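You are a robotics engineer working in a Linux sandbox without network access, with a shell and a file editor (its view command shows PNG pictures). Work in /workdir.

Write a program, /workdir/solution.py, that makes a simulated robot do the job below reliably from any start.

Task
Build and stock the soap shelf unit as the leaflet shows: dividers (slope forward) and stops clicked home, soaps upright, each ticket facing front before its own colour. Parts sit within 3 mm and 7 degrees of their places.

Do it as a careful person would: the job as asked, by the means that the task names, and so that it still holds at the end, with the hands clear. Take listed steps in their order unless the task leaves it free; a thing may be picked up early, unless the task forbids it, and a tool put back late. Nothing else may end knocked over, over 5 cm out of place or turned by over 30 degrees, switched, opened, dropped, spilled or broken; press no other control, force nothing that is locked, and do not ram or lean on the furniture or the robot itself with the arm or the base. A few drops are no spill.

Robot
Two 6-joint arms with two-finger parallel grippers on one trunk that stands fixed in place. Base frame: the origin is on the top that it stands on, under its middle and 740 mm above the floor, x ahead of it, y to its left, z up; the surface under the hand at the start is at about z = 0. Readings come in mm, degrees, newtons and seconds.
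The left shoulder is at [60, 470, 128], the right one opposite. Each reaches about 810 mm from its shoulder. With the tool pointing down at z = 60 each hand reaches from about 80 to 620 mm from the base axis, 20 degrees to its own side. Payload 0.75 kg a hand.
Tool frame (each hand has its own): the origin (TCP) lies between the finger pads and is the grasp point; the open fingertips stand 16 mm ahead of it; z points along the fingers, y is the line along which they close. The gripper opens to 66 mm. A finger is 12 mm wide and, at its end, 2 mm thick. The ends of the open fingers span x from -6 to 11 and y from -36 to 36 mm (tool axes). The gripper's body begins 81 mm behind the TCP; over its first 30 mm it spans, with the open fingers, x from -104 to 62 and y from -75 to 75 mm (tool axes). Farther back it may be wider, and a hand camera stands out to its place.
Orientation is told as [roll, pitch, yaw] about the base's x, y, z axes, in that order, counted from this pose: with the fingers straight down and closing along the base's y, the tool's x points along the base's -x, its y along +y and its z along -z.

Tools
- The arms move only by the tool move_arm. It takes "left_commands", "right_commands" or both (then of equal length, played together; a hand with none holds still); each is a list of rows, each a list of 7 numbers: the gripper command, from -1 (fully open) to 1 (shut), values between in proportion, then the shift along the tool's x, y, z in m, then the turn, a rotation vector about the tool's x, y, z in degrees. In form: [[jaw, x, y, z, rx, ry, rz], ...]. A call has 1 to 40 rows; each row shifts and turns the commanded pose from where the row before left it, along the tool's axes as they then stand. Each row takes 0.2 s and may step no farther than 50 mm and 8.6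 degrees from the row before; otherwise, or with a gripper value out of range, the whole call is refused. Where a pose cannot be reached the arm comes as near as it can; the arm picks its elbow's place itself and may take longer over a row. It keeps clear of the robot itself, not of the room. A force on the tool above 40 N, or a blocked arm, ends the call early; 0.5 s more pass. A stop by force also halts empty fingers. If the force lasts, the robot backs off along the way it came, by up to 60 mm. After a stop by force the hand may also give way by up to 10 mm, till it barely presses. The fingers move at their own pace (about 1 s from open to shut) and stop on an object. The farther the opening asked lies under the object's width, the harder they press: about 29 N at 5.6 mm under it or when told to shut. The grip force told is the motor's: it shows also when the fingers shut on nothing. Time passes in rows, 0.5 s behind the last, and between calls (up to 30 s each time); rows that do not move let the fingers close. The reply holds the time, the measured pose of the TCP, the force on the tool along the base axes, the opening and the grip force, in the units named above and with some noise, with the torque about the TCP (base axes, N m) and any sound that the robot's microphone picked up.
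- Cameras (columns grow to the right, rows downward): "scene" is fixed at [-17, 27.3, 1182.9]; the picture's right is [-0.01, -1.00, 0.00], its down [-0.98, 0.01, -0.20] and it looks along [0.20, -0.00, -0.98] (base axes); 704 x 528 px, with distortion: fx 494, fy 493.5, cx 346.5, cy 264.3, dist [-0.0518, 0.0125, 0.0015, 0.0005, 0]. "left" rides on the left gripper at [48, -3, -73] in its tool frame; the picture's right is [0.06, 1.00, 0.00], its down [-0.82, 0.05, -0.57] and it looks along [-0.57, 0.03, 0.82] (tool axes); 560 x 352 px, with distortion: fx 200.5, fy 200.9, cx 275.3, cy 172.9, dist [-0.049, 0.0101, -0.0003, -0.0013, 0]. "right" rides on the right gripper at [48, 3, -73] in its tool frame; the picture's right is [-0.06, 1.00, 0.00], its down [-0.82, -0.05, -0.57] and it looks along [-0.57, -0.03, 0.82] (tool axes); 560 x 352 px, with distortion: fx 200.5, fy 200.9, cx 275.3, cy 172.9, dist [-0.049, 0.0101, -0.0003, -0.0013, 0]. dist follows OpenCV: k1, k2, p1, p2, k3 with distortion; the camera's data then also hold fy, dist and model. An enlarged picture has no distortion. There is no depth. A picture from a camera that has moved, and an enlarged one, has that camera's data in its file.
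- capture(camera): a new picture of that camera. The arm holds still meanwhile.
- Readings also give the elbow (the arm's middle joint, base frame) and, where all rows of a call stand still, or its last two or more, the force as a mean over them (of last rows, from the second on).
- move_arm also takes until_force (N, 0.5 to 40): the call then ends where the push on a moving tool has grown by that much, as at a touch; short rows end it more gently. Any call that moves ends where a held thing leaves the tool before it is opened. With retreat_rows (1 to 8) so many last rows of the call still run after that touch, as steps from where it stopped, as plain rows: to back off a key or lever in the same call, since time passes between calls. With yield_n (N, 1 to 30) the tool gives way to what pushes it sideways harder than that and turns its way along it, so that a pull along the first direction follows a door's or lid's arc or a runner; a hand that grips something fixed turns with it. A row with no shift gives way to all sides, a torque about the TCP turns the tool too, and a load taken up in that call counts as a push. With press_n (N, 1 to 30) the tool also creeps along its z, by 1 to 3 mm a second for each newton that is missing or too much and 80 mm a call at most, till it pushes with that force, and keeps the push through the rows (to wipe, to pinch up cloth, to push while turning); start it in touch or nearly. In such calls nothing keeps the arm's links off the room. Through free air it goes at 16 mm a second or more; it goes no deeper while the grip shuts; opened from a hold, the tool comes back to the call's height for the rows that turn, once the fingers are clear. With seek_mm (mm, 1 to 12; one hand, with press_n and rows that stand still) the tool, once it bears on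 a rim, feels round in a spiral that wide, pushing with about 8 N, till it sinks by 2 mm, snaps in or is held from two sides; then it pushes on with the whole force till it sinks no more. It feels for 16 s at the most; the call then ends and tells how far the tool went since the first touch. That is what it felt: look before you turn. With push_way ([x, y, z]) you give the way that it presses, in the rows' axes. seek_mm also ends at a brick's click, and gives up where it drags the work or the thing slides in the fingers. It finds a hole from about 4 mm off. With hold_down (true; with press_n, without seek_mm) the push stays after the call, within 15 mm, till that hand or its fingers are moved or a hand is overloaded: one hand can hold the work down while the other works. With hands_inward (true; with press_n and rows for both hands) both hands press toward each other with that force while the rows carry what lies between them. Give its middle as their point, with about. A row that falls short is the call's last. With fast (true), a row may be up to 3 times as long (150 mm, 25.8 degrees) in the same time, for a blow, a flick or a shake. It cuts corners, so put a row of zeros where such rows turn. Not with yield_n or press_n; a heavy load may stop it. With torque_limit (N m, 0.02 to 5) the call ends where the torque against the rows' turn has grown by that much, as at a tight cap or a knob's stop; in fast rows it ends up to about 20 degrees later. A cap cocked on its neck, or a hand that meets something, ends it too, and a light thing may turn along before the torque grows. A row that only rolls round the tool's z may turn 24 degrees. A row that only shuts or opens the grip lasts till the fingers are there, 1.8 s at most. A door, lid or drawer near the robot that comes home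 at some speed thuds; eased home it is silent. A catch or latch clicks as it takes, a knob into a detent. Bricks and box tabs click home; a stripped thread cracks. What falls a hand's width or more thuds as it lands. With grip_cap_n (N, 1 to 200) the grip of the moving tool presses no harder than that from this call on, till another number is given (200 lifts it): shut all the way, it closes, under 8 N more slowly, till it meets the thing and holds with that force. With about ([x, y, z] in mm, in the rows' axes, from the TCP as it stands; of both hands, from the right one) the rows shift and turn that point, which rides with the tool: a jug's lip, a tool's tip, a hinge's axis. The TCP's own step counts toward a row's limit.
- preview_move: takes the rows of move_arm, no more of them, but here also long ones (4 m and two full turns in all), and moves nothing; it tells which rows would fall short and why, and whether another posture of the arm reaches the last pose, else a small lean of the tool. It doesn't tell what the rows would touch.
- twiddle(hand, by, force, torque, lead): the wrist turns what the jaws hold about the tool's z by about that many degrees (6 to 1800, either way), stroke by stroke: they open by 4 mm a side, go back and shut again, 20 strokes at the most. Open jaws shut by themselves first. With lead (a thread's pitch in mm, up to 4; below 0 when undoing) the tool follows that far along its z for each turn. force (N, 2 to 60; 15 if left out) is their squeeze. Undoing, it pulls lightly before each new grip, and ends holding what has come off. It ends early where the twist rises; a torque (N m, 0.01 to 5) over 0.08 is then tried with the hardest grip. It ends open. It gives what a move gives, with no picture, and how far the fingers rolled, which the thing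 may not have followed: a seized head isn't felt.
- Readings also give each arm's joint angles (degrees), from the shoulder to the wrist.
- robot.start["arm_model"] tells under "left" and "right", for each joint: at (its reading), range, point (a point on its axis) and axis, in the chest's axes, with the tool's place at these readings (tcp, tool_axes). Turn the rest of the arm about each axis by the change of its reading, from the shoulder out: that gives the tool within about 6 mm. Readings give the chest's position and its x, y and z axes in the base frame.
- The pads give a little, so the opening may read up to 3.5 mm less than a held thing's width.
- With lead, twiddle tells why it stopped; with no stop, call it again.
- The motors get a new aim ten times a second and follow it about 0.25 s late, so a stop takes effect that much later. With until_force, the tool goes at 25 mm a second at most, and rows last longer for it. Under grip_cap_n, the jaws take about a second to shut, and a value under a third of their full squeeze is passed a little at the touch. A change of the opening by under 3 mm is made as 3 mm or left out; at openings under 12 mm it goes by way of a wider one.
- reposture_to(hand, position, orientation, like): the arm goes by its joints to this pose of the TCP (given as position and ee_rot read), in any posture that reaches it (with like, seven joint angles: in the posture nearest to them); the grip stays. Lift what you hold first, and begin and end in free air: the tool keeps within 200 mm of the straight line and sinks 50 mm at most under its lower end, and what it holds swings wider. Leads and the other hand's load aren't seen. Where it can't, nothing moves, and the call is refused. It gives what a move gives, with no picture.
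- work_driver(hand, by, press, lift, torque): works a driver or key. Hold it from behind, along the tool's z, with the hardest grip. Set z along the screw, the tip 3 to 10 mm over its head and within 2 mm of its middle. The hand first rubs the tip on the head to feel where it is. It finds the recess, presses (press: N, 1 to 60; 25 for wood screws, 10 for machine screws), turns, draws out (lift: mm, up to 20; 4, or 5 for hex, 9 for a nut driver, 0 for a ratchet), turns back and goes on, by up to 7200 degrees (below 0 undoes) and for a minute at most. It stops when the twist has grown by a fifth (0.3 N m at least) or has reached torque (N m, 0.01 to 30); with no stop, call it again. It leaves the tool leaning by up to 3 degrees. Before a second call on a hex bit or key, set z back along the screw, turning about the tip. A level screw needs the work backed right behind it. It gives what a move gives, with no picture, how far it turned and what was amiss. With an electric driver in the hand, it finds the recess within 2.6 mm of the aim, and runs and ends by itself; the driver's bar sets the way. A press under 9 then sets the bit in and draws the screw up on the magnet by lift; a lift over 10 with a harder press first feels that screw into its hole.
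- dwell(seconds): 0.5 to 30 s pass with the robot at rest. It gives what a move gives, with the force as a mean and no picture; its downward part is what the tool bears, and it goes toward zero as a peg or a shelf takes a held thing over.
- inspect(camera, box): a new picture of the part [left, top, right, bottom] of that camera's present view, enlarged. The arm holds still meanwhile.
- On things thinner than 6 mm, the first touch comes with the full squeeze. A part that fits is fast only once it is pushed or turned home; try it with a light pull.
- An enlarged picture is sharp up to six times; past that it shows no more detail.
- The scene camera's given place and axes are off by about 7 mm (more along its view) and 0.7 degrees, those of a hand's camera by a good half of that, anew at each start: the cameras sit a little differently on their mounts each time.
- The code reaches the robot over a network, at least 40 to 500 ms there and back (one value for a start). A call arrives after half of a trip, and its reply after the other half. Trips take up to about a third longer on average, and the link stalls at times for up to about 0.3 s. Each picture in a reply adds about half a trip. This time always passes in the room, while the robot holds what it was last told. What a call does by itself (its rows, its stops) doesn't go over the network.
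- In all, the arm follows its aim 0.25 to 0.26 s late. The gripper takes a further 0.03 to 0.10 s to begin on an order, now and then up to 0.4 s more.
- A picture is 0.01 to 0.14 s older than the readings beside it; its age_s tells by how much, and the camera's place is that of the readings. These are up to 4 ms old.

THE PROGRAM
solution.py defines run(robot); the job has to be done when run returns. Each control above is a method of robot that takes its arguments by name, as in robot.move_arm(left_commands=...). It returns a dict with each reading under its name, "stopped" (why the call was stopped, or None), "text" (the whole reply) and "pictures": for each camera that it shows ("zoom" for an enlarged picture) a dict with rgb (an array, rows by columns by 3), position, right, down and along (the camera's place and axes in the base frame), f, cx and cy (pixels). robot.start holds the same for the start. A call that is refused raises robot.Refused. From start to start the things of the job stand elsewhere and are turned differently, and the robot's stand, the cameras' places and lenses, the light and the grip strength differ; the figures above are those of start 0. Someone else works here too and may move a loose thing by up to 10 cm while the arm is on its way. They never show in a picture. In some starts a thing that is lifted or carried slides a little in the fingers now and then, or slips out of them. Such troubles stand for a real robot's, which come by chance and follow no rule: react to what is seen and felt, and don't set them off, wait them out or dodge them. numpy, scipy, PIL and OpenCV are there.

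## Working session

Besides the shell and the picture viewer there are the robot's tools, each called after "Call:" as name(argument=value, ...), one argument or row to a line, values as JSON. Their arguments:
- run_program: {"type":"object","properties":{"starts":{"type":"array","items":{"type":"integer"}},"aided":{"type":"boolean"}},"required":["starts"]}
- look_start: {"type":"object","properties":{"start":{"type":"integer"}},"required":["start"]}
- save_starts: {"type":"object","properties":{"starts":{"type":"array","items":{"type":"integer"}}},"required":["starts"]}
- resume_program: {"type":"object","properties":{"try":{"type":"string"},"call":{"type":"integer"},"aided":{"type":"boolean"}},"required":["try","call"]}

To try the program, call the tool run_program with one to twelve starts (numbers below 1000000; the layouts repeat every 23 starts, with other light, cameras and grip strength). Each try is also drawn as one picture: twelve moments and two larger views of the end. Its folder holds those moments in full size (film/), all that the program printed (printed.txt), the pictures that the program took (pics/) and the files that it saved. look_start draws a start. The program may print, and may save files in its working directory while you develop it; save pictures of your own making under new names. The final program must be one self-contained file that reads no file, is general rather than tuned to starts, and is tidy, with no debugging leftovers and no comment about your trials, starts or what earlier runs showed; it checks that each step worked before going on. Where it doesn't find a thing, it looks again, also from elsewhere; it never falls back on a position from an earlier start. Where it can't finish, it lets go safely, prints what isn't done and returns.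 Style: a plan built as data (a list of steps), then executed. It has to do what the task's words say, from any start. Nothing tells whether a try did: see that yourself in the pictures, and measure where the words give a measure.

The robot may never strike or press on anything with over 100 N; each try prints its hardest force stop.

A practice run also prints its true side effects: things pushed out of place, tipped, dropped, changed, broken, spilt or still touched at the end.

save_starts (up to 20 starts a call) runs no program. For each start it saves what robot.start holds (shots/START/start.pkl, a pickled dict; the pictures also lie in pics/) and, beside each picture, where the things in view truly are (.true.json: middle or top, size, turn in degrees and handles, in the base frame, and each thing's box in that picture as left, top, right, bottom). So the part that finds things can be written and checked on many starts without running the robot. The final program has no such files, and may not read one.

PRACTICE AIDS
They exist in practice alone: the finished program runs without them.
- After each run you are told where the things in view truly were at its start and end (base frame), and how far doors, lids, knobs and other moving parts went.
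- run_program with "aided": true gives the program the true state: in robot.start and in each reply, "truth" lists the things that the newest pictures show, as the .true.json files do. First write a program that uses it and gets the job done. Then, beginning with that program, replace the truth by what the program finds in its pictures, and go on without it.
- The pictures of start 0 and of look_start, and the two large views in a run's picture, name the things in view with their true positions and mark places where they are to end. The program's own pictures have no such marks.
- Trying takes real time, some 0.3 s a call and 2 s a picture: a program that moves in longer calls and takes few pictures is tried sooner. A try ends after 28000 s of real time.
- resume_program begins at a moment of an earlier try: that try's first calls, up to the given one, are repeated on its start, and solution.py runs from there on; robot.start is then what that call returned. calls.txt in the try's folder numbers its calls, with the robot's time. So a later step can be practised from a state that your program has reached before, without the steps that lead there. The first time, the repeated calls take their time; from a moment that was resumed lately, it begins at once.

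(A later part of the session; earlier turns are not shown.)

```bash
cd /workdir; cat src/k_job.py
```

```text
# ---------------------------------------------------------------- the job

@dataclass(frozen=True, eq=False)
class Step:
    """One part of the leaflet: its stage, its name, its shape and its place in the base."""
    stage: int
    name: str
    shape: Shape
    place: Place


AROUND_SLOT = ((0, 0), (0, 0), (0, 2), (0, -2), (1.5, 0), (-1.5, 0))
AROUND_LANE = ((0, 0), (-1.5, 0), (-1.5, 2), (-1.5, -2), (-3.5, 0), (1.5, 0))
INTO_FRONT_ROW = ((6, 68), (5, 59), (5, 40), (4, 15), (0, 1.2))
INTO_BACK_ROW = ((14, 70), (-2.2, 60), (-2.2, 42), (-1, 22), (0, 1.2))
FRONT_SOAP_X, BACK_SOAP_X = -12.0, 16.7


def slot(x, y, yaw, start):
    return Place("base", flat(x, y, yaw, SLOT_FLOOR), ((0, start), (0, 18), (0, 2.5)), AROUND_SLOT)


def shelf(x, y, way):
    return Place("base", flat(x, y, 0, DECK), way, AROUND_LANE, EITHER_FACE)


# The slots fill from the right, so that a free one is left in which a part can change hands.
# The middle soaps come last, so that only they have to be gripped between neighbours.
FROM_RIGHT = list(zip(COLOURS, LANES))[::-1]
MIDDLE_LAST = sorted(FROM_RIGHT, key=lambda lane: lane[1] == 0)
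PLAN = [
    *(Step(1, f"divider {n} from the right", DIVIDER, slot(DIVIDER_X, y, 90, 36)) for n, y in enumerate(DIVIDER_YS[::-1], 1)),
    *(Step(2, f"front stop of the {colour} lane", FRONT_STOP, slot(FRONT_STOP_X, y, 0, 60)) for colour, y in FROM_RIGHT),
    *(Step(3, f"back stop of the {colour} lane", BACK_STOP, slot(BACK_STOP_X, y, 0, 70)) for colour, y in FROM_RIGHT),
    *(Step(4, f"{colour} ticket", TICKETS[colour], slot(TICKET_X, y, 0, 36)) for colour, y in FROM_RIGHT),
    *(Step(5, f"front {colour} soap", SOAPS[colour], shelf(FRONT_SOAP_X, y, INTO_FRONT_ROW)) for colour, y in MIDDLE_LAST),
    *(Step(6, f"back {colour} soap", SOAPS[colour], shelf(BACK_SOAP_X, y, INTO_BACK_ROW)) for colour, y in MIDDLE_LAST),
]

RACK_SLOTS = [(part.shape.kind, Place("rack", part.pose, ((0, 68), (0, 17), (0, 2)), AROUND_SLOT)) for part in racked_parts()]
SLOTS = [(step.shape.kind, step.place) for step in PLAN] + RACK_SLOTS


class Job:
    """Works through the plan. After any trouble it takes stock of the bench before it tries again."""

    ATTEMPTS = 10
    AIMED, ACCEPTED, ALLOWED = 1.9, 2.7, 3.0

    def __init__(self, robot):
        self.room = Room(robot)
        self.planner = Planner(self.room)
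        self.handler = Handler(self.room, self.planner)
        self.trouble = self.carry = None

    def attempt(self, action, *arguments):
        """Whether an action went through without trouble."""
        try:
            if self.trouble:
                self.recover()
            self.trouble = None
            action(*arguments)
        except Trouble as trouble:
            self.trouble = trouble
        return not self.trouble

    def persist(self, action):
        if not any(self.attempt(action) for _ in range(3)):
            raise self.trouble

    def find_fixtures(self):
        for name in FIXTURES:
            if not any(self.room.find_fixture(camera, name) for camera in self.handler.cameras()):
                raise Trouble(f"the {name} was not found")

    def prepare(self):
        self.find_fixtures()
        for side in ("right", "left"):
            self.handler.calibrate(self.room.arms[side])
        self.handler.park()
        self.room.find_soaps("scene")

    def free_hands(self):
        """Make sure of what the hands hold, and open those that hold nothing."""
        for arm in self.room.arms.values():
            if arm.load:
                arm.set_jaw(0)
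                with contextlib.suppress(Trouble):
                    self.handler.check_grip(arm)
            if arm.load is None and arm.opening == 0:
                arm.set_jaw(arm.width + 12)

    def recover(self):
        """Draw back, look at the whole bench anew, and look for the part if one was lost."""
        self.free_hands()
        self.find_fixtures()
        self.handler.park()
        self.room.find_soaps("scene")
        if self.carry and self.is_missing(self.carry[0].part):
            self.handler.seek(*self.carry)
        self.carry = None

    def is_missing(self, part):
        """Whether a part was lost and has not turned up again."""
        known, needed = (sum(each.shape is part.shape for each in things) for things in (self.room.parts, PLAN))
        return part not in self.room.parts and known < needed

    def done(self, step, tolerance):
        part = self.room.occupant(step.place.holder, step.place.pose)
        return part is not None and part.home and distance(part.pose, step.place.pose) < tolerance

    def parts_for(self, step):
        """The parts that could go to a step's place. One that is in the base already comes first."""
        if step.shape.kind != "soap":
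            self.room.find_soaps("scene")
        else:
            for camera in self.handler.cameras():
                self.room.find_soaps(camera)
                if self.room.spares(step.shape) or self.room.occupant(step.place.holder, step.place.pose):
                    break
        spares, standing = self.room.spares(step.shape), self.room.occupant(step.place.holder, step.place.pose)
        if not (spares or standing):
            raise Trouble(f"no {step.shape.kind} was found")
        return [standing] if standing else [part for part in spares if part.holder == "base"] or spares

    def choose_hop(self, step):
        slots = [place for kind, place in SLOTS
                 if kind == step.shape.kind and place is not step.place and not self.room.occupant(place.holder, place.pose)]
        for arm in self.room.arms.values():
            if arm.load and arm.load.shape is step.shape and (hop := self.planner.onward_hop(arm, step.place, slots)):
                return hop
            if arm.load:
                self.handler.lay_down(arm)
        return self.planner.next_hop(self.parts_for(step), step.place, slots)

    def advance(self, step):
        """Make one carry toward a step."""
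        hop = self.choose_hop(step)
        self.carry = hop, [(hop.place.holder, hop.goal), (hop.part.holder, hop.part.pose)]
        try:
            if hop.part.holder != hop.side:
                self.handler.take(hop)
            Placing(self.handler, hop, hop.place is step.place).carry_out()
        except Trouble:
            self.planner.mishaps.update([(hop.part, hop.side), (hop.side, hop.grip), (hop.part, spot_of(hop.place))])
            raise
        self.carry = None

    def carry_out(self, step, tolerance):
        """Work at a step until its part is home, asking a little less with each carry."""
        for number in range(self.ATTEMPTS):
            if self.done(step, min(tolerance + 0.2 * max(number - 1, 0), self.ACCEPTED)):
                return
            self.attempt(self.advance, step)
        if not self.done(step, self.ALLOWED):
            raise Trouble(f"{step.name}: {self.trouble or 'it does not stay in its place'}")

    def work_through(self, plan, tolerance):
        """Go stage by stage. A step that fails is taken up again after the rest of its stage, which may be in its way."""
        for _, stage in itertools.groupby(plan, key=lambda step: step.stage):
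            steps = list(stage)
            for step in steps:
                with contextlib.suppress(Trouble):
                    self.carry_out(step, tolerance)
            for step in steps:
                self.carry_out(step, self.ACCEPTED)

    def review(self):
        """Measure all the soaps once more, in case one was pushed by the next. Each counts by its best view."""
        base = self.room.frame_of("base")
        arm = self.room.arms["left" if base[1, 3] > 30 else "right"]
        shares = {part: 0.45 for part in self.room.parts if part.shape.kind == "soap" and part.holder == "base"}
        for y in (-35, 35):
            self.handler.travel(arm, tool_at(base[:3, 3] + (30, y, 145)))
            seen, picture = self.room.look(arm.side, "base")
            for part in shares:
                fit = self.room.fit_resting(arm.side, picture, part, seen @ part.pose, 1.5, rise=0.3)
                if fit.share > shares[part]:
                    shares[part], part.pose = fit.share, slid_on_level(part.pose, inverse(seen) @ fit.pose, part.shape.middle)

    def put_right(self, plan):
        """Review the unit and set right what is off, asking a little less each time, until a review finds nothing."""
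        for tolerance in np.linspace(self.AIMED + 0.3, self.ACCEPTED, 3):
            self.persist(self.review)
            if all(self.done(step, tolerance) for step in plan):
                return
            self.work_through(plan, tolerance)
        self.persist(self.review)

    def finish(self):
        """Put down what is still held, and take the hands clear."""
        self.free_hands()
        self.handler.park()
        for arm in self.room.arms.values():
            if arm.load:
                self.handler.lay_down(arm)
        self.handler.park()


def run(robot):
    job = Job(robot)
    try:
        job.persist(job.prepare)
        job.work_through(PLAN, job.AIMED)
        job.put_right(PLAN)
    except Trouble as trouble:
        print(f"Stopped early: {trouble}.")
    for _ in range(3):
        with contextlib.suppress(Trouble):
            job.finish()
            break
    undone = [step.name for step in PLAN if not job.done(step, job.ALLOWED)]
    print(f"Not done: {', '.join(undone)}." if undone else "The unit is built and stocked.")
```

```bash
cd /workdir; cat src/g_arm.py; cat exp/trace.py
```

```text
# ---------------------------------------------------------------- moving one arm

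WIDEST = 66.0
UP = np.array([0.0, 0.0, 1.0])


class Trouble(Exception):
    """Something did not come out as planned."""


def tool_at(position, yaw=0.0, tilt=0.0):
    """A tool frame pointing down; a tilt leans the wrist toward the hand camera's side."""
    return frame(position, turn(2, yaw) @ turn(1, -tilt) @ DOWN)


def raised(t, height):
    return shifted(t, height * UP)


class Arm:
    """One arm, led ahead of its wanted joint angles by as much as friction holds each joint back."""

    # Each joint's lead in degrees: for its way, for its way times its load, for its load, and a constant.
    LEADS = np.array([[0.14, 0, 0, 0], [0.6, 0.05, -0.15, -0.25], [0.42, 0, -0.08, 0],
                      [0.15, 0, -0.55, 0], [0.2, 0.05, -0.5, 0], [0.23, 0, 0, 0]])
    LEAD_SPREAD = np.array([[0.03, 0, 0, 0.03], [0.12, 0.02, 0.03, 0.15], [0.07, 0.01, 0.03, 0.15],
                            [0.03, 0.05, 0.15, 0.04], [0.04, 0.08, 0.15, 0.05], [0.04, 0, 0, 0.04]])
    LEAD_DRIFT = np.array([0.02, 0.06, 0.06, 0.02, 0.04, 0.02])
    SCATTER = np.array([0.1, 0.17, 0.17, 0.12, 0.15, 0.15])
    STIFFNESS = np.array([0.75, 4.2, 5.8, 1.3, 1.3, 0.18])
    CHOICES = [np.flatnonzero([number >> joint & 1 for joint in range(6)]) for number in range(1, 64)]
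    LONGEST = 598.0

    def __init__(self, robot, survey, side):
        self.robot, self.survey, self.side = robot, survey, side
        self.shoulder = survey.shoulders[side]
        self.outward = 1 if side == "left" else -1
        self.parking = joints_for(self.shoulder, tool_at((300, 520 * self.outward, 260), 10 * self.outward))
        self.read(robot.start)
        self.aim, self.opening = self.q.copy(), WIDEST
        self.leads, self.lead_doubt = self.LEADS.copy(), np.array([np.diag(row ** 2) for row in self.LEAD_SPREAD])
        self.load = self.grip = None
        self.parked = self.aim_known = self.clicked = False

    def read(self, reply):
        self.reply = reply
        self.width = reply[self.side + "_gripper_width"]
        self.q = joints_for(self.shoulder, tool_reading(reply, self.side))

    @property
    def tool(self):
        return self.survey.tool(self.side, self.q)

    @property
    def point(self):
        """The point of the tool that matters: the foot of what it holds, or else the pads."""
        return PINCH if self.load is None else self.load.pose[:3, 3]

    def bodies(self, q):
        """The hand and the forearm, in the room, when the joints read q."""
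        q = self.survey.true_joints(self.side, q)
        tool, points, _ = chain(self.shoulder, q)
        return moved(tool, hand(self.width)) + [(FOREARM_BODY, frame(points[2], turn(2, q[0]) @ turn(1, q[1] + q[2])))]

    def span(self, tool):
        return np.linalg.norm(tool[:3, 3] - HAND * tool[:3, 2] - self.shoulder)

    def joints(self, tool):
        """Joint readings for a tool frame, leaned as far as the arm's length and the joints' ends ask."""
        pivot = frame(apply(tool, self.point))
        axis = unit(np.cross(pivot[:3, 3] - self.shoulder, UP))
        low, high, leaned = 0.0, 70.0, tool
        for _ in range(12 if self.span(tool) > self.LONGEST else 0):
            lean = (low + high) / 2
            leaned = pivot @ twist(np.r_[0, 0, 0, lean * axis]) @ inverse(pivot) @ tool
            low, high = (lean, high) if self.span(leaned) > self.LONGEST else (low, lean)
        return np.clip(self.survey.joints(self.side, leaned), JOINT_LOW + 3, JOINT_HIGH - 3)

    def lead_terms(self, q, way):
        load, way = gravity_torques(self.shoulder, q), np.broadcast_to(way, 6)
        return np.stack([way, way * np.abs(load), load, np.ones(6)], 1)

    def led(self, q, way):
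        """The command under which the joints arrive at q, each moving its way (-1 to 1)."""
        return q + np.sum(self.leads * self.lead_terms(q, way), 1)

    def learn_leads(self, q, way):
        """Improve the leads from how far the joints came to rest off q."""
        self.lead_doubt[:, 3, 3] += self.LEAD_DRIFT ** 2
        for joint, terms in enumerate(self.lead_terms(q, way)):
            if way[joint]:
                doubt = self.lead_doubt[joint]
                gain = doubt @ terms / (terms @ doubt @ terms + 0.2 ** 2)
                self.leads[joint] += gain * np.clip(q[joint] - self.q[joint], -0.7, 0.7)
                doubt -= np.outer(gain, terms @ doubt)

    def line(self, tools, step, start=None):
        """Joint angles along the straight ways through some tool frames."""
        path, start = [], self.tool if start is None else start
        for tool in tools:
            count = int(np.linalg.norm(tool[:3, 3] - start[:3, 3]) / step) + 1
            path += [self.joints(between(start, tool, (i + 1) / count)) for i in range(count)]
            start = tool
        return path

    def rows(self, aims):
        """The rows that take the command through these joint angles."""
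        rows, last = [], self.aim
        for aim in aims:
            for count in itertools.count(1):
                tools = [chain(self.shoulder, last + (aim - last) * i / count)[0] for i in range(count + 1)]
                steps = np.array([untwist(inverse(a) @ b) for a, b in zip(tools, tools[1:])])
                if np.linalg.norm(steps[:, :3], axis=1).max() < 40 and np.linalg.norm(steps[:, 3:], axis=1).max() < 8.4:
                    break
            jaw = 1 - 2 * self.opening / WIDEST
            rows += [[jaw, *(step[:3] / 1000).tolist(), *step[3:].tolist()] for step in steps]
            last = aim
        return rows

    def command(self, aims, **options):
        """Send the command through these joint angles; False if the robot cut the move short."""
        rows, self.parked = self.rows(aims), False
        for first in range(0, len(rows), 40):
            try:
                self.read(self.robot.move_arm(**{self.side + "_commands": rows[first:first + 40]}, **options))
            except self.robot.Refused as refusal:
                self.aim, self.aim_known = self.q.copy(), False
                raise Trouble(f"a move was refused: {refusal}") from refusal
            heard = str(self.reply.get("heard", ""))
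            self.clicked = "snap" in heard or (self.clicked and "pop" not in heard)
            if self.reply["stopped"] or "out of reach" in self.reply["text"]:
                self.aim, self.aim_known = self.q.copy(), False
                self.lead_doubt[:, 3, 3] += (5 * self.LEAD_DRIFT) ** 2
                return False
        self.aim = aims[-1]
        return True

    def follow(self, path, free=True):
        """Move through joint angles. In free air, learn the leads from where the joints come to rest."""
        aims, last, way = [], self.q, np.zeros(6)
        for q in path:
            moving = np.abs(q - last) > 0.02
            turned = np.where(moving, np.sign(q - last), way)
            if np.any((turned != way)[1:3]):
                aims.append(self.led(last, 0.8 * turned + 0.2 * way))
            last, way = q, turned
            aims.append(self.led(q, way))
        if not self.command(aims + aims[-1:] * (2 if np.abs(last - self.q).max() > 12 else 0)):
            raise Trouble(f"the {self.side} arm was stopped: {self.reply['stopped'] or 'out of reach'}")
        if free:
            self.learn_leads(last, way)

    def go(self, *tools, step=10.0, free=True):
        self.follow(self.line(tools, step), free)

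    def miss(self, tool):
        """Shift of the point and turn, in the robot's axes, still wanting to a tool frame."""
        now = self.tool
        turned = Rotation.from_matrix(tool[:3, :3] @ now[:3, :3].T).as_rotvec(degrees=True)
        return np.r_[apply(tool, self.point) - apply(now, self.point), turned]

    def slopes(self):
        """Shift of the point and turn of the tool for a degree of each joint."""
        tool, points, axes = chain(self.shoulder, self.survey.true_joints(self.side, self.q))
        return np.vstack([np.radians(np.cross(axes, apply(tool, self.point) - points)).T, axes.T])

    def correction(self, tool, slack):
        """The small move of as few joints as pays, toward a tool frame."""
        slopes, miss, best = self.slopes() / slack[:, None], self.miss(tool) / slack, (np.inf, None)
        for joints in self.CHOICES:
            step = np.zeros(6)
            step[joints] = np.linalg.lstsq(slopes[:, joints], miss, rcond=None)[0]
            cost = np.sum((slopes @ step - miss) ** 2) + np.sum((slopes[:, joints] * self.SCATTER[joints]) ** 2)
            if cost < best[0]:
                best = (cost, step)
        return self.q + best[1]

    def settle(self, tool, slack, free=True):
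        """Correct until the tool is at a frame, within a slack for each shift and turn that grows with each try."""
        slack = np.array(slack, float)
        for attempt in range(10):
            if np.all(np.abs(self.miss(tool)) < slack * (1 + 0.15 * attempt)):
                break
            self.follow([self.correction(tool, slack)], free)

    def push(self, newtons):
        """Bear straight down on what the point rests on."""
        torques = -newtons * np.degrees(self.slopes()[2]) / 1000
        self.command([self.led(self.q, np.clip(torques, -1, 1)) + torques / self.STIFFNESS] * 2)

    def rest(self):
        """Take the lead out of the command, so that the arm stays where it is without pressing."""
        self.command([self.led(self.q, 0)])

    def set_jaw(self, opening, **options):
        """Work the fingers until they stand still."""
        self.opening = float(np.clip(opening, 0, WIDEST))
        for _ in range(4):
            width = self.width
            self.command([self.aim] * 2, **options)
            if abs(self.width - width) < 0.4 or abs(self.width - opening) < 0.6:
                break

    def pin_aim(self):
        """Rows are steps from a command that is not told, so give the command once outright."""
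        tool = chain(self.shoulder, self.aim)[0]
        angles = Rotation.from_matrix(tool[:3, :3] @ DOWN).as_euler("xyz", degrees=True)
        with contextlib.suppress(self.robot.Refused):
            self.read(self.robot.reposture_to(hand=self.side, position=tool[:3, 3].tolist(), orientation=angles.tolist()))
            self.leads[:, 3] = self.LEADS[:, 3]
        self.aim_known = True

    def park(self):
        """Draw the hand up and in, then swing it out to its own side."""
        if not self.parked:
            lift = self.line([raised(self.tool, max(0.0, 150 - apply(self.tool, self.point)[2]))], 25)
            self.follow(lift + [np.r_[lift[-1][0], self.parking[1:5], lift[-1][5]], self.parking], self.aim_known)
            self.parked = True
        if not self.aim_known:
            self.pin_aim()

    @contextlib.contextmanager
    def visit(self, q):
        """Leave the parking place for a moment, and go back the same way."""
        self.follow([q])
        yield
        self.follow([self.parking])
        self.parked = True
import pickle as _pk, time as _tm, traceback as _tb
_LOG=open('log.txt','w');_STATE={'n':0,'t':0.0,'job':None,'log':[],'truth':None}
def say(*a):
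    _LOG.write('%4d %5.0f '%(_STATE['n'],_STATE['t'])+' '.join(np.array2string(np.round(np.asarray(x,float),1)+0.0,precision=1,suppress_small=True,max_line_width=200) if isinstance(x,np.ndarray) else f'{x:.2f}' if isinstance(x,float) else str(x) for x in a)+'\n');_LOG.flush()
def _shape(s): return next((n for n,v in dict(DIVIDER=DIVIDER,FRONT_STOP=FRONT_STOP,BACK_STOP=BACK_STOP,**{'T'+k:v for k,v in TICKETS.items()},**{'S'+k:v for k,v in SOAPS.items()}).items() if v is s))
def _snap():
    j=_STATE['job']
    if j is None: return None
    R=j.room
    return dict(values=R.survey.values.copy(),doubt=R.survey.doubt.astype(np.float32),fixtures=set(R.survey.fixtures),parts=[(_shape(p.shape),p.holder,p.pose.copy(),p.home) for p in R.parts],arms={s:dict(q=a.q.copy(),aim=a.aim.copy(),width=a.width,opening=a.opening,leads=a.leads.copy(),parked=a.parked,grip=a.grip and dict(a.grip.__dict__)) for s,a in R.arms.items()})
class Recorder:
    def __init__(s,r): s._r=r;s.start=r.start;s.Refused=r.Refused;s._add('start',{},r.start)
    def _add(s,name,k,r):
        c=dict(r)
        if isinstance(c.get('pictures'),dict): c['pictures']={n:{a:b for a,b in p.items() if a!='rgb'} for n,p in c['pictures'].items()}
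        _STATE['t']=c.get('time',_STATE['t']);_STATE['truth']=c.get('truth') or _STATE['truth']
        if name=='move_arm':
            if r['stopped'] or r.get('heard') or 'out of reach' in r['text']: say('  !!',r['stopped'],r.get('heard'),[l for l in r['text'].split('\n') if 'reach' in l or 'short' in l])
            c.pop('text');k={a:(np.array(b,np.float32) if 'commands' in a else b) for a,b in k.items()}
        _STATE['log'].append((name,k,c,_snap() if name!='move_arm' else None))
    def __getattr__(s,name):
        f=getattr(s._r,name)
        def g(**k):
            r=f(**k);_STATE['n']+=1;s._add(name,k,r);return r
        return g
def _wrap(cls,name,after=None,before=None):
    if not hasattr(cls,name): return
    f=getattr(cls,name)
    def g(*a,**k):
        c=before(*a,**k) if before else None
        try: r=f(*a,**k)
        except Trouble as e:
            if not getattr(e,'said',0): say('TROUBLE',name,e);e.said=1
            raise
        if after: after(r,c,*a,**k)
        return r
    setattr(cls,name,g)
def _gname(g,shape):
    return '%d/%.0f/%.0f'%(g.width,g.depth,math.degrees(math.asin(-g.tool[2,0])))+' yaw %.0f'%yaw_of(g.tool@frame((0,0,0),DOWN))
def _true(part,R,pose=None):
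    T=_STATE['truth']
    if not T: return ''
    c=apply(R.pose_of(part) if pose is None else R.frame_of(part.holder)@pose,(0,0,part.shape.height/2));m=min((t for t in T if part.shape.kind in t['name']),key=lambda t:np.linalg.norm(t['centre']-c),default=None)
    return '' if m is None or np.linalg.norm(m['centre']-c)>40 else 'true-believed %s yaw %s tilt %s'%(np.round(m['centre']-c,1),m['yaw'],m['tilt'])
_wrap(Job,'__init__',lambda r,c,j,*a:_STATE.update(job=j))
_wrap(Job,'carry_out',lambda r,c,j,s,t:c and say('STEP END',s.name),lambda j,s,t:not j.done(s,t) and (say('STEP',s.name) or 1))
_wrap(Planner,'next_hop',lambda h,c,p,*a,**k:say('HOP',h.side,h.part.holder,h.part.pose[:2,3],'->',h.place.holder,h.place.pose[:2,3],_gname(h.grip,h.part.shape),float(h.cost)))
_wrap(Room,'fit_fixture',lambda f,c,R,cam,p,n,*a:say('  fit',cam,n,untwist(inverse(R.survey.predict(cam,p,n)[0])@f.pose),f.seen,float(f.share)))
_wrap(Room,'fit_part',lambda f,c,R,cam,p,part,d,pose=None,**k:say('  part' if part.holder not in SIDES else '   side',part.shape.kind,untwist(inverse(R.pose_of(part) if pose is None else pose)@f.pose),f.seen,float(f.share),float(f.proof),_true(part,R)))
_wrap(Room,'fit_fingers',lambda f,c,R,s,w:say('  fingers',s,f.seen,f.share,R.survey.mount(s)[:3,3]))
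_wrap(Room,'find_soaps',lambda f,c,R,*a,**k:say('soaps',[(_shape(p.shape)[1],*p.pose[:2,3].round().astype(int).tolist(),round(yaw_of(p.pose)) if p.upright else 'lies %s'%p.pose[2:,:3].round().tolist()) for p in R.parts if p.holder=='table']))
_wrap(Arm,'settle',lambda r,c,a,t,*x,**k:say('  settle',_STATE['n']-c[1],c[0],'->',a.miss(t)),lambda a,t,*x,**k:(a.miss(t),_STATE['n']))
_wrap(Arm,'go',lambda r,c,a,*t,**k:say('  go',a.miss(t[-1])))
_wrap(Handler,'travel',lambda r,c,h,a,t:say('  travel',a.miss(t)))
_wrap(Arm,'push',lambda r,c,a,n:say('  push',n,untwist(inverse(c)@a.tool),np.array(a.reply[a.side+'_ft_force'])),lambda a,n:a.tool)
_wrap(Arm,'set_jaw',lambda r,c,a,o,**k:say('  jaw',o,a.width,a.reply[a.side+'_gripper_force'],untwist(inverse(c)@a.tool)),lambda a,o,**k:a.tool)
_wrap(Handler,'take',lambda r,c,h,hop:say('  held',untwist(hop.grip.tool@hop.part.pose)))
_wrap(Room,'fit_held',lambda f,c,R,side,p,h:say('  hold %.1f'%R.arms[side].width,R.arms[side].load.shape.kind,untwist(inverse(R.arms[side].load.pose)@f.pose),f.seen,float(f.proof),_true(R.arms[side].load,R,f.pose)))
_wrap(Room,'fit_across',lambda f,c,R,side,part,n:(say('  ACROSS',part.shape.kind,untwist(inverse(part.pose)@f.pose),f.seen,float(f.share),float(f.proof),'from',(inverse(R.pose_of(part))@R.arms[side].tool@R.survey.mount(side))[:3,3].round(),_true(part,R,f.pose)),_STATE['log'][-1][3].update(across=1,parked={s:a.parked for s,a in R.arms.items()})))
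_wrap(Planner,'side_view',lambda q,c,*a:q is None and say('NO SIDE VIEW'))
_wrap(Room,'lose',None,lambda R,p:say('LOSE',_shape(p.shape),p.holder,R.pose_of(p)[:3,3]))
_wrap(Placing,'regrip',lambda r,c,p:say('  regripped',untwist(inverse(c)@p.part.pose)),lambda p:say('  REGRIP') or p.part.pose)
_wrap(Placing,'seat_plate',lambda r,c,p:say('  seat',r,p.offset,float(p.height())))
_wrap(Placing,'lower_soap',lambda r,c,p:say('  seat',r,p.offset,float(p.height())))
_wrap(Placing,'carry_out',lambda r,c,p:say('  put',untwist(inverse(p.place.pose)@p.part.pose)))
_wrap(Job,'review',lambda r,c,j:say('REVIEW',[(s.name[0]+s.shape.material[0],*(p.pose-s.place.pose)[:2,3].round(1).tolist()) for s in PLAN[-6:] if (p:=j.room.occupant('base',s.place.pose))]))
_wrap(Handler,'seek',lambda r,c,h,hop,x:say('SEEK',hop.part in h.room.parts,hop.part.holder));_wrap(Handler,'lay_down',None,lambda h,a:say('LAY DOWN'))
_wrap(Room,'shows',lambda r,c,R,cam,p,part,f:r or say('NOT SHOWN',float(f.share),float(R.agreement(cam,p,part,f.pose)) if part.shape.kind=='soap' else ''))
_wrap(Job,'prepare');_wrap(Job,'advance');_wrap(Job,'recover',None,lambda j:say('RECOVER'))
_wrap(Planner,'onward_hop',lambda h,c,p,*a,**k:h and say('ONWARD',h.side,'->',h.place.holder,h.place.pose[:2,3]))
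_run=run
def run(robot):
    t0=_tm.time()
    try: _run(Recorder(robot))
    except Exception: say(_tb.format_exc());print(_tb.format_exc()[-400:])
    finally:
        say('END real %.0f cpu %.0f'%(_tm.time()-t0,_tm.process_time()));_STATE['log'].append(('end',{},{},_snap()));_pk.dump(_STATE['log'],open('log.pkl','wb'))
```

```bash
cd /workdir; cat src/i_planning.py; cat /tmp/h1.py /tmp/h2.py; cat dev.py
```

```text
# ---------------------------------------------------------------- choosing hands, grips and ways

@dataclass(frozen=True, eq=False)
class Grip:
    """A way to hold a part by its top: the width held, how far down, the openings before and after, the squeeze."""
    yaw: float
    width: float
    depth: float
    approach: float
    release: float
    newtons: float
    cost: float
    tool: np.ndarray = None

    def holds(self, width):
        return max(self.width - 4, 0.7) < width < self.width + 2


@dataclass(frozen=True, eq=False)
class Place:
    """Where a part is to be put, in any one of some rests. It comes in by the points of its way (x, z)
    and is lined up at the second; where it is held up, it is tried at further offsets (x, y)."""
    holder: str
    pose: np.ndarray
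    way: tuple
    offsets: tuple
    rests: tuple = (HERE,)


@dataclass(frozen=True, eq=False)
class Hop:
    part: Part
    side: str
    grip: Grip
    place: Place
    rest: np.ndarray
    cost: float

    @property
    def goal(self):
        return self.place.pose @ self.rest


def cheapest(hops):
    return min(filter(None, hops), key=lambda hop: hop.cost, default=None)


def spot_of(place):
    return (place.holder, *np.round(place.pose[:2, 3]))


TILTS = (-32, -24, -16, -10, -5, 0, 5, 10, 16, 24, 32, 40)
RIGHTING_TILTS = (-90, -70, -55, -45, 50, 60, 70, 90)
EITHER_FACE = (HERE, flat(0, 0, 180))
ONTO_TABLE = ((0, 40), (0, 16), (0, 0)), ((0, 0),)


@functools.cache
def grips_for(shape):
    """Grips on a part's top: across a plate's faces, or either way across a soap, which is squeezed gently.
    The steep grips near a soap's middle serve both while it lies and when it has been stood up."""
    if shape.kind == "soap":
        wide, narrow = Grip(0, shape.length, 17, WIDEST, shape.length + 5, 11, 0), Grip(90, shape.thickness, 17, 48, shape.thickness + 7, 11, 0.6)
        shallow = replace(wide, depth=6, approach=61, release=shape.length + 3, cost=2)
        kinds = [*itertools.product((wide, shallow, narrow), TILTS),
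                 *itertools.product((replace(kind, depth=33, release=kind.approach, cost=12) for kind in (wide, narrow)), RIGHTING_TILTS)]
    else:
        kinds = itertools.product([Grip(90, shape.thickness, 22 if shape is DIVIDER else 14, 16, 13, 200, 0)], TILTS)
    # Leaned away from its camera, the hand sees no side of what it holds.
    return [replace(kind, tool=tool_at((shape.height - kind.depth) * UP, kind.yaw + about, tilt) @ frame(-PINCH),
                    cost=kind.cost + (tilt / 16) ** 2 + min(max(-tilt, 0) / 5, 3) * (0.9 if shape.kind == "soap" else 0.3))
            for kind, tilt in kinds for about in (0, 180)]


def posture_cost(arm, tool, rise, firm):
    """How ill a tool frame, and the same one raised, suits an arm; inf beyond its reach. A stretched arm pushes askew."""
    span = max(arm.span(tool) + 4, arm.span(raised(tool, rise)))
    if span > arm.LONGEST:
        return np.inf
    q = arm.survey.joints(arm.side, tool)
    spare = min(np.min(q - JOINT_LOW), np.min(JOINT_HIGH - q), q[4] - 20)
    stretch = (max(span - 570, 0) / 25) ** 2 + firm * (max(arm.span(tool) - 545, 0) / 11) ** 2
    return np.inf if spare < 6 else stretch + max(25 - spare, 0) / 15 + (q[5] / 150) ** 2


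def crowding_cost(obstacles, tool, opening):
    """How near the hand comes to other things; inf where it would do more than brush them with a fingertip."""
    tips = obstacles.clearance(moved(tool, fingers(opening, FINGER[:1])), 5.0)
    rest = obstacles.clearance(moved(tool, fingers(opening, FINGER[1:])), 12.0) - 4
    body = obstacles.clearance([(solid, tool) for solid in HAND_BODY], 24.0) - 8
    return np.inf if min(tips + 3, rest, body) < 0 else 4 * (1 - min(tips / 5, tips, rest / 8, body / 16)) ** 2


class Planner:
    """Chooses the next carry toward a place: straight there, or to a halt from which it can be gripped anew."""

    RELAY = 7.0

    def __init__(self, room):
        self.room = room
        self.mishaps = collections.Counter()

    def costs(self, part, pose, rise, taking, firm=False):
        """The cost of each hand and grip that a part is or could be in, while it stands at a frame in the room."""
        obstacles, costs = self.room.obstacles(part), {}
        holds = itertools.product(SIDES, grips_for(part.shape))
        for side, grip in [(part.holder, self.room.arms[part.holder].grip)] if part.holder in SIDES else holds:
            cost = posture_cost(self.room.arms[side], pose @ grip.tool, rise, firm)
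            if cost < np.inf:
                cost += crowding_cost(obstacles, pose @ grip.tool, grip.approach if taking else grip.release)
            if cost < np.inf:
                costs[side, grip] = cost + grip.cost / 2
        return costs

    def arrivals(self, part, place, firm=False):
        """The costs at a place, for each of its rests."""
        pose = self.room.frame_of(place.holder) @ place.pose
        return [self.costs(part, pose @ rest, place.way[1][1], False, firm) for rest in place.rests]

    def best_hop(self, part, place, departures, arrivals):
        return cheapest(Hop(part, *key, place, rest, departures[key] + cost + 3 * (self.mishaps[part, key[0]] + self.mishaps[key]))
                        for rest, costs in zip(place.rests, arrivals) for key, cost in costs.items() if key in departures)

    def free_spots(self, part):
        """The best few spots of the table, between the arms, on which a part has room."""
        obstacles, worth = Obstacles(self.room.bodies(without=part) + self.room.surroundings), {}
        for x, y in itertools.product(range(110, 260, 25), range(-330, 121, 30)):
            room = obstacles.clearance(placed(part.shape, flat(x, y)), 45.0)
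            if room > 14:
                worth[x, y] = room - abs(y) / 6 - abs(x - 150) / 10
        spots = []
        for spot in sorted(worth, key=worth.get, reverse=True):
            if len(spots) < 5 and all(math.dist(spot, other) > 45 for other in spots):
                spots.append(spot)
        return spots

    def halts_for(self, part, slots):
        """Where a part can be gripped anew: a plate in a free slot, a soap on the table."""
        if part.shape.kind != "soap":
            return slots
        return [Place("table", flat(*spot, yaw), *ONTO_TABLE, EITHER_FACE) for spot in self.free_spots(part) for yaw in (0, 90)]

    def beds_for(self, part):
        """Where a soap that lies awkwardly has room to be laid anew."""
        obstacles = Obstacles(self.room.bodies(without=part) + self.room.surroundings)
        lie = shifted(part.pose, apply(part.pose, part.shape.middle) * (-1, -1, 0))
        beds = [flat(*spot, yaw) for spot in self.free_spots(part) for yaw in range(0, 360, 45)]
        return [Place("table", bed, *ONTO_TABLE, (lie,)) for bed in beds if obstacles.clearance(placed(part.shape, bed @ lie), 9) > 8]

    def relay(self, part, departures, halts, arrivals):
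        """The first carry of the cheapest way, by one of the halts, to one of the places whose costs are given."""
        hops = []
        for halt in halts:
            if first := self.best_hop(part, halt, departures, self.arrivals(part, halt)):
                onward = self.costs(part, self.room.frame_of(halt.holder) @ first.goal, 15, True)
                second = cheapest(self.best_hop(part, place, onward, costs) for place, costs in arrivals.items())
                hops.append(second and replace(first, cost=first.cost + second.cost + self.RELAY))
        return cheapest(hops)

    def next_hop(self, parts, place, slots):
        """The first carry of the cheapest way to bring one of the parts to a place."""
        departures = {part: self.costs(part, self.room.pose_of(part), 15, True) for part in parts}
        arrivals = {part: self.arrivals(part, place, part.shape.clicks) for part in parts}
        hop = cheapest(self.best_hop(part, place, departures[part], arrivals[part]) for part in parts if part.upright)
        if not hop or hop.cost > self.RELAY:
            hop = cheapest([hop] + [self.relay(part, departures[part], self.halts_for(part, slots), {place: arrivals[part]})
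                                    for part in parts])
        for part in parts:
            if not (hop or part.upright):
                stands = {halt: self.arrivals(part, halt) for halt in self.halts_for(part, slots)}
                hop = self.relay(part, departures[part], self.beds_for(part), stands)
        if not hop:
            raise Trouble("no hand reaches both the part and its place")
        return hop

    def onward_hop(self, arm, place, slots):
        """The best carry for a part already in a hand, if any: to its place, or else to a halt."""
        part, hops = arm.load, []
        for each in [place] + self.halts_for(part, slots):
            arrivals = self.arrivals(part, each, each is place and part.shape.clicks)
            surplus = self.RELAY * (each is not place) + 5 * self.mishaps[part, spot_of(each)]
            hops.append(self.best_hop(part, each, {(arm.side, arm.grip): surplus}, arrivals))
        return cheapest(hops)

    def side_view(self, arm):
        """Joint angles, if any, at which a parked hand sees the face of the plate in the other, well clear of everything."""
        other, views = self.room.partner(arm), []
        plate, obstacles = self.room.pose_of(other.load), Obstacles(self.room.obstacles().bodies + other.bodies(other.q))
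        for bearing, away in itertools.product(range(0, 360, 10), (150, 200, 250, 300)):
            heading = flat(*plate[:2, 3], bearing)
            tool, facing = heading @ tool_at((-away, 0, 140 + away / 3), 0, 45), abs(heading[:3, 0] @ plate[:3, 0])
            if facing > 0.4 and (cost := posture_cost(arm, tool, 0, False)) < np.inf:
                views.append((cost + away / 100 + 3 / facing, arm.joints(tool)))
        return next((q for _, q in sorted(views, key=lambda view: view[0])
                     if all(obstacles.clearance(arm.bodies(each), 41) > 40 for each in np.linspace(q, arm.q, 10, endpoint=False))), None)

    def route(self, arm, goal):
        """Joint angles up, across as low as is clear of everything, and down to a tool frame."""
        obstacles, start = self.room.obstacles(), arm.tool
        bodies = hand(max(arm.width, arm.opening)) + self.room.bodies_on(arm.side)
        heights = [apply(tool, arm.point)[2] for tool in (start, goal)]
        best = (-np.inf, None)
        lowest = min(heights) if distance(start, goal) < 80 else max(min(heights), SOAPS["green"].height + 20)
        for level in np.arange(lowest, max(*heights, 220) + 30, 15):
            up, over = (raised(tool, max(level - height, 0)) for tool, height in zip((start, goal), heights))
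            a, b = arm.joints(up), arm.joints(over)
            count = int(max(distance(up, over) / 15, np.abs(b - a).max() / 8)) + 1
            room = 18.0
            for q in np.linspace(a, b, count + 1):
                tool = self.room.survey.tool(arm.side, q)
                room = min(obstacles.clearance(moved(tool, bodies), room), apply(tool, arm.point)[2] - 10)
                if room <= best[0]:
                    break
            if room > best[0] + 1:
                best = (room, arm.line([up], 20) + [a, b, b] + arm.line([goal], 25, over))
            if best[0] >= 17:
                break
        return best[1]
import sys,time,pickle,glob; sys.path.insert(0,'/workdir')
from dev import *; from lib import *
from multiprocessing import Pool
def work(run):
    r=Run(run);out=[]
    for n in r.pics():
        c=r.cam(n);S=r.L[n][3]
        if r.L[n][0]!='capture' or c=='scene' or not any(k[0]=='S' and h==c for k,h,_,_ in S['parts']): continue
        for a in S['arms'].values(): a.setdefault('parked',True)
        R=r.room(n);p=Picture(r.pic(n));arm=R.arms[c];arm.q=R.survey.stance(c,p)[0];part=arm.load
        R.partner(arm).parked=True
        t=time.time();f=R.fit_held(c,p,part.pose);t1=time.time();a=R.agreement(c,p,part,arm.tool@f.pose);t2=time.time()
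        out.append((run,n,round(R.pose_of(part)[2,3]),bool(R.sees_foot(c,p)),untwist(inverse(part.pose)@f.pose).round(1),round(f.proof,2),round(a,2),round(t1-t,2),round(t2-t1,3),int(arm.grip.width),arm.grip.depth,round(math.degrees(math.asin(-arm.grip.tool[2,0])))))
    return out
if __name__=='__main__':
    runs=[d.split('/')[-1] for d in sorted(glob.glob('/workdir/runs/02[456]_*'))]
    with Pool(2) as P: res=sum(P.map(work,runs,1),[])
    pickle.dump(res,open('/tmp/h1.pkl','wb'));print(len(res))
import sys,time; sys.path.insert(0,'/workdir')
from dev import *; from lib import *
import lib
ims=[];runs={}
for a in sys.argv[1:]:
    run,n=a.split(':');n=int(n);r=runs.setdefault(run,None) or Run(run);runs[run]=r
    R=r.room(n);c=r.cam(n);p=Picture(r.pic(n));arm=R.arms[c];arm.q=R.survey.stance(c,p)[0];part=arm.load;R.partner(arm).parked=True
    t=time.time();h=R.find_held(c,p);t=time.time()-t
    f=R.fit_held(c,p,h)
    print(a,untwist(inverse(part.pose)@h).round(1),round(f.proof,2),f.seen,round(R.agreement(c,p,part,arm.tool@h),2),'%.1fs'%t)
    o=show(p,inverse(R.survey.mount(c))@h,placed(part.shape,HERE),[],R.hand_screens(c,part),size=480);cv2.putText(o,a[-12:],(5,20),0,.6,(255,255,0),2);ims.append(o)
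while len(ims)%4: ims.append(ims[0]*0)
Image.fromarray(np.vstack([np.hstack(ims[i:i+4]) for i in range(0,len(ims),4)])).save('/tmp/h2.png')
import json, pickle, numpy as np, cv2
from PIL import Image
from mont import mont
np.set_printoptions(precision=2,suppress=True,linewidth=160)
def loadpic(p):
    p=p.replace('.png','')
    d=json.load(open(p+'.json')); d['rgb']=np.array(Image.open(p+'.png').convert('RGB')); return d
def proj(d,P):
    P=np.asarray(P,float)
    R=np.array([d['right'],d['down'],d['along']]); q=(P-np.array(d['position']))@R.T
    x=q[...,0]/q[...,2];y=q[...,1]/q[...,2]
    if 'dist' in d:
        k1,k2,p1,p2,k3=d['dist'];r=x*x+y*y;s=1+k1*r+k2*r*r
        x,y=x*s+2*p1*x*y+p2*(r+2*x*x),y*s+p1*(r+2*y*y)+2*p2*x*y
    return np.stack([d['f']*x+d['cx'],d.get('fy',d['f'])*y+d['cy']],-1)
def back(d,uv,z):
    uv=np.asarray(uv,float);R=np.array([d['right'],d['down'],d['along']])
    r=np.stack([(uv[...,0]-d['cx'])/d['f'],(uv[...,1]-d['cy'])/d['f'],np.ones(uv.shape[:-1])],-1)@R
    p=np.array(d['position']);return p+r*((z-p[2])/r[...,2])[...,None]
def rect(d,c,yaw,z,hx,hy,s):
    a=np.radians(yaw);xs=np.arange(hx,-hx,-1/s);ys=np.arange(hy,-hy,-1/s)
    X,Y=np.meshgrid(xs,ys,indexing='ij')
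    P=np.stack([c[0]+X*np.cos(a)-Y*np.sin(a),c[1]+X*np.sin(a)+Y*np.cos(a),np.full_like(X,z)],-1)
    uv=proj(d,P).astype(np.float32)
    return cv2.remap(d['rgb'],uv[...,0],uv[...,1],cv2.INTER_CUBIC)
import glob
def lastrun(n=1): return sorted(glob.glob('/workdir/runs/*'))[-n]
def loadlog(d):
    if isinstance(d,int): d=glob.glob('/workdir/runs/%03d_*'%d)[0]
    return pickle.load(open(d+'/log.pkl','rb'))
def picof(e,name=None):
    ps=e[2]['pictures'];p=dict(ps[name] if name else list(ps.values())[0])
    p['rgb']=cv2.imdecode(np.frombuffer(p['rgb'],np.uint8),1);return p
def overlay(p,pose,model,scenery=(),screens=(),scale=2,gain=None,img=None,col=(0,255,0)):
    import lib
    e=lib.visible_edges(p,pose,list(model),list(scenery),list(screens))
    if img is None:
        im=p.rgb.astype(float);g=gain or 130/np.percentile(im,75);im=np.clip(im*g,0,255).astype(np.uint8)
        im=cv2.resize(im,None,fx=scale,fy=scale,interpolation=cv2.INTER_CUBIC)
    else: im=img
    for u in p.project(lib.apply(pose,e.points)):
        u=(u+.5)*scale-.5
        cv2.circle(im,(int(u[0]*16),int(u[1]*16)),10,col,-1,cv2.LINE_AA,4)
    return im
def rd(r,h):
    import lib
    return lib.frame(r[h+'_position'],lib.Rotation.from_euler('xyz',r[h+'_ee_rot'],degrees=True).as_matrix()@lib.DOWN)
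class Run:
    """restore the program's state at a picture call"""
    def __init__(s,d):
        s.d=sorted(glob.glob('/workdir/runs/%s*'%d))[0];s.L=pickle.load(open(s.d+'/log.pkl','rb'));fs=sorted((f for f in glob.glob(s.d+'/pics/*.png') if '/000_' not in f),key=lambda f:int(f.split('/')[-1].split('_')[0]));fs=fs[-len(s.pics()):];s.files=dict(zip(s.pics(),fs));assert len(fs)==len(s.pics()),(len(fs),len(s.pics()))
    def pic(s,n,name=None):
        import lib
        ps=s.L[n][2]['pictures'];name=name or list(ps)[0];p=dict(ps[name]);f=s.files[n] if n else '%s/pics/000_%s.png'%(s.d,name);p['rgb']=np.array(Image.open(f).convert('RGB')) if n or glob.glob(f) else np.zeros((4,4,3),np.uint8);return p
    def cam(s,n): return s.L[n][1]['camera']
    def room(s,n):
        import lib
        st=dict(s.L[0][2]);st['pictures']={k:s.pic(0,k) for k in st['pictures']}
        R=lib.Room(type('F',(),dict(start=st)));S=s.L[n][3]
        R.survey.values=S['values'].copy();R.survey.doubt=S['doubt'].astype(float);R.survey.fixtures=S['fixtures'];R.survey.fold()
        sh=lambda k:lib.TICKETS[k[1:]] if k[0]=='T' else lib.SOAPS[k[1:]] if k[0]=='S' else getattr(lib,k)
        R.parts=[lib.Part(sh(k),h,p.copy(),home) for k,h,p,home in S['parts']]
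        for h,a in R.arms.items():
            for k,v in S['arms'][h].items(): setattr(a,k,v)
            a.grip=a.grip and lib.Grip(**a.grip)
            a.load=next((p for p in R.parts if p.holder==h),None)
        if S['fixtures']: R.surroundings=lib.keep_outs(R.frame_of('base'),R.frame_of('rack'))
        return R
    def pics(s): return [i for i,e in enumerate(s.L) if e[0] in('capture','inspect')]
def show(p,pose,model,scenery=(),screens=(),scale=1.5,img=None,size=None):
    import lib
    if size: scale=size/max(p.size)
    e=lib.visible_edges(p,pose,list(model),list(scenery),list(screens))
    if img is None:
        im=p.rgb.astype(float);g=150/np.percentile(im,80);img=cv2.resize(np.clip(im*g,0,255).astype(np.uint8),None,fx=scale,fy=scale,interpolation=cv2.INTER_CUBIC)
    if len(e.points)==0: return img
    px,nm,off,rise=lib.edge_responses(p,pose,e,1.5);f,st=lib.edge_peaks(off,rise,1.5);blur=0.25+0.1*p.focal[0]/lib.apply(pose,e.points)[:,2]
    for u,g in zip(px,(abs(f)<2.5*blur)&(st>.08)):
        u=(u+.5)*scale-.5;cv2.circle(img,(int(u[0]*16),int(u[1]*16)),11,(0,255,0) if g else (255,0,0),-1,cv2.LINE_AA,4)
    return img
def showall(r,n,scale=1.3,size=None):
    import lib
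    R=r.room(n);p=lib.Picture(r.pic(n));c=r.cam(n);V=lib.inverse(R.survey.camera(c,p));held=R.bodies([c]) if c in R.arms else []
    scr=lib.moved(lib.inverse(R.survey.mount(c)),lib.fingers(R.arms[c].width)) if c in R.arms else []
    if held: held=lib.moved(lib.inverse(V)@lib.inverse(R.survey.mount(c)),R.bodies_on(c))
    return show(p,V,R.bodies()+held,[(lib.TABLE,lib.HERE)],scr,scale,size=size)
```

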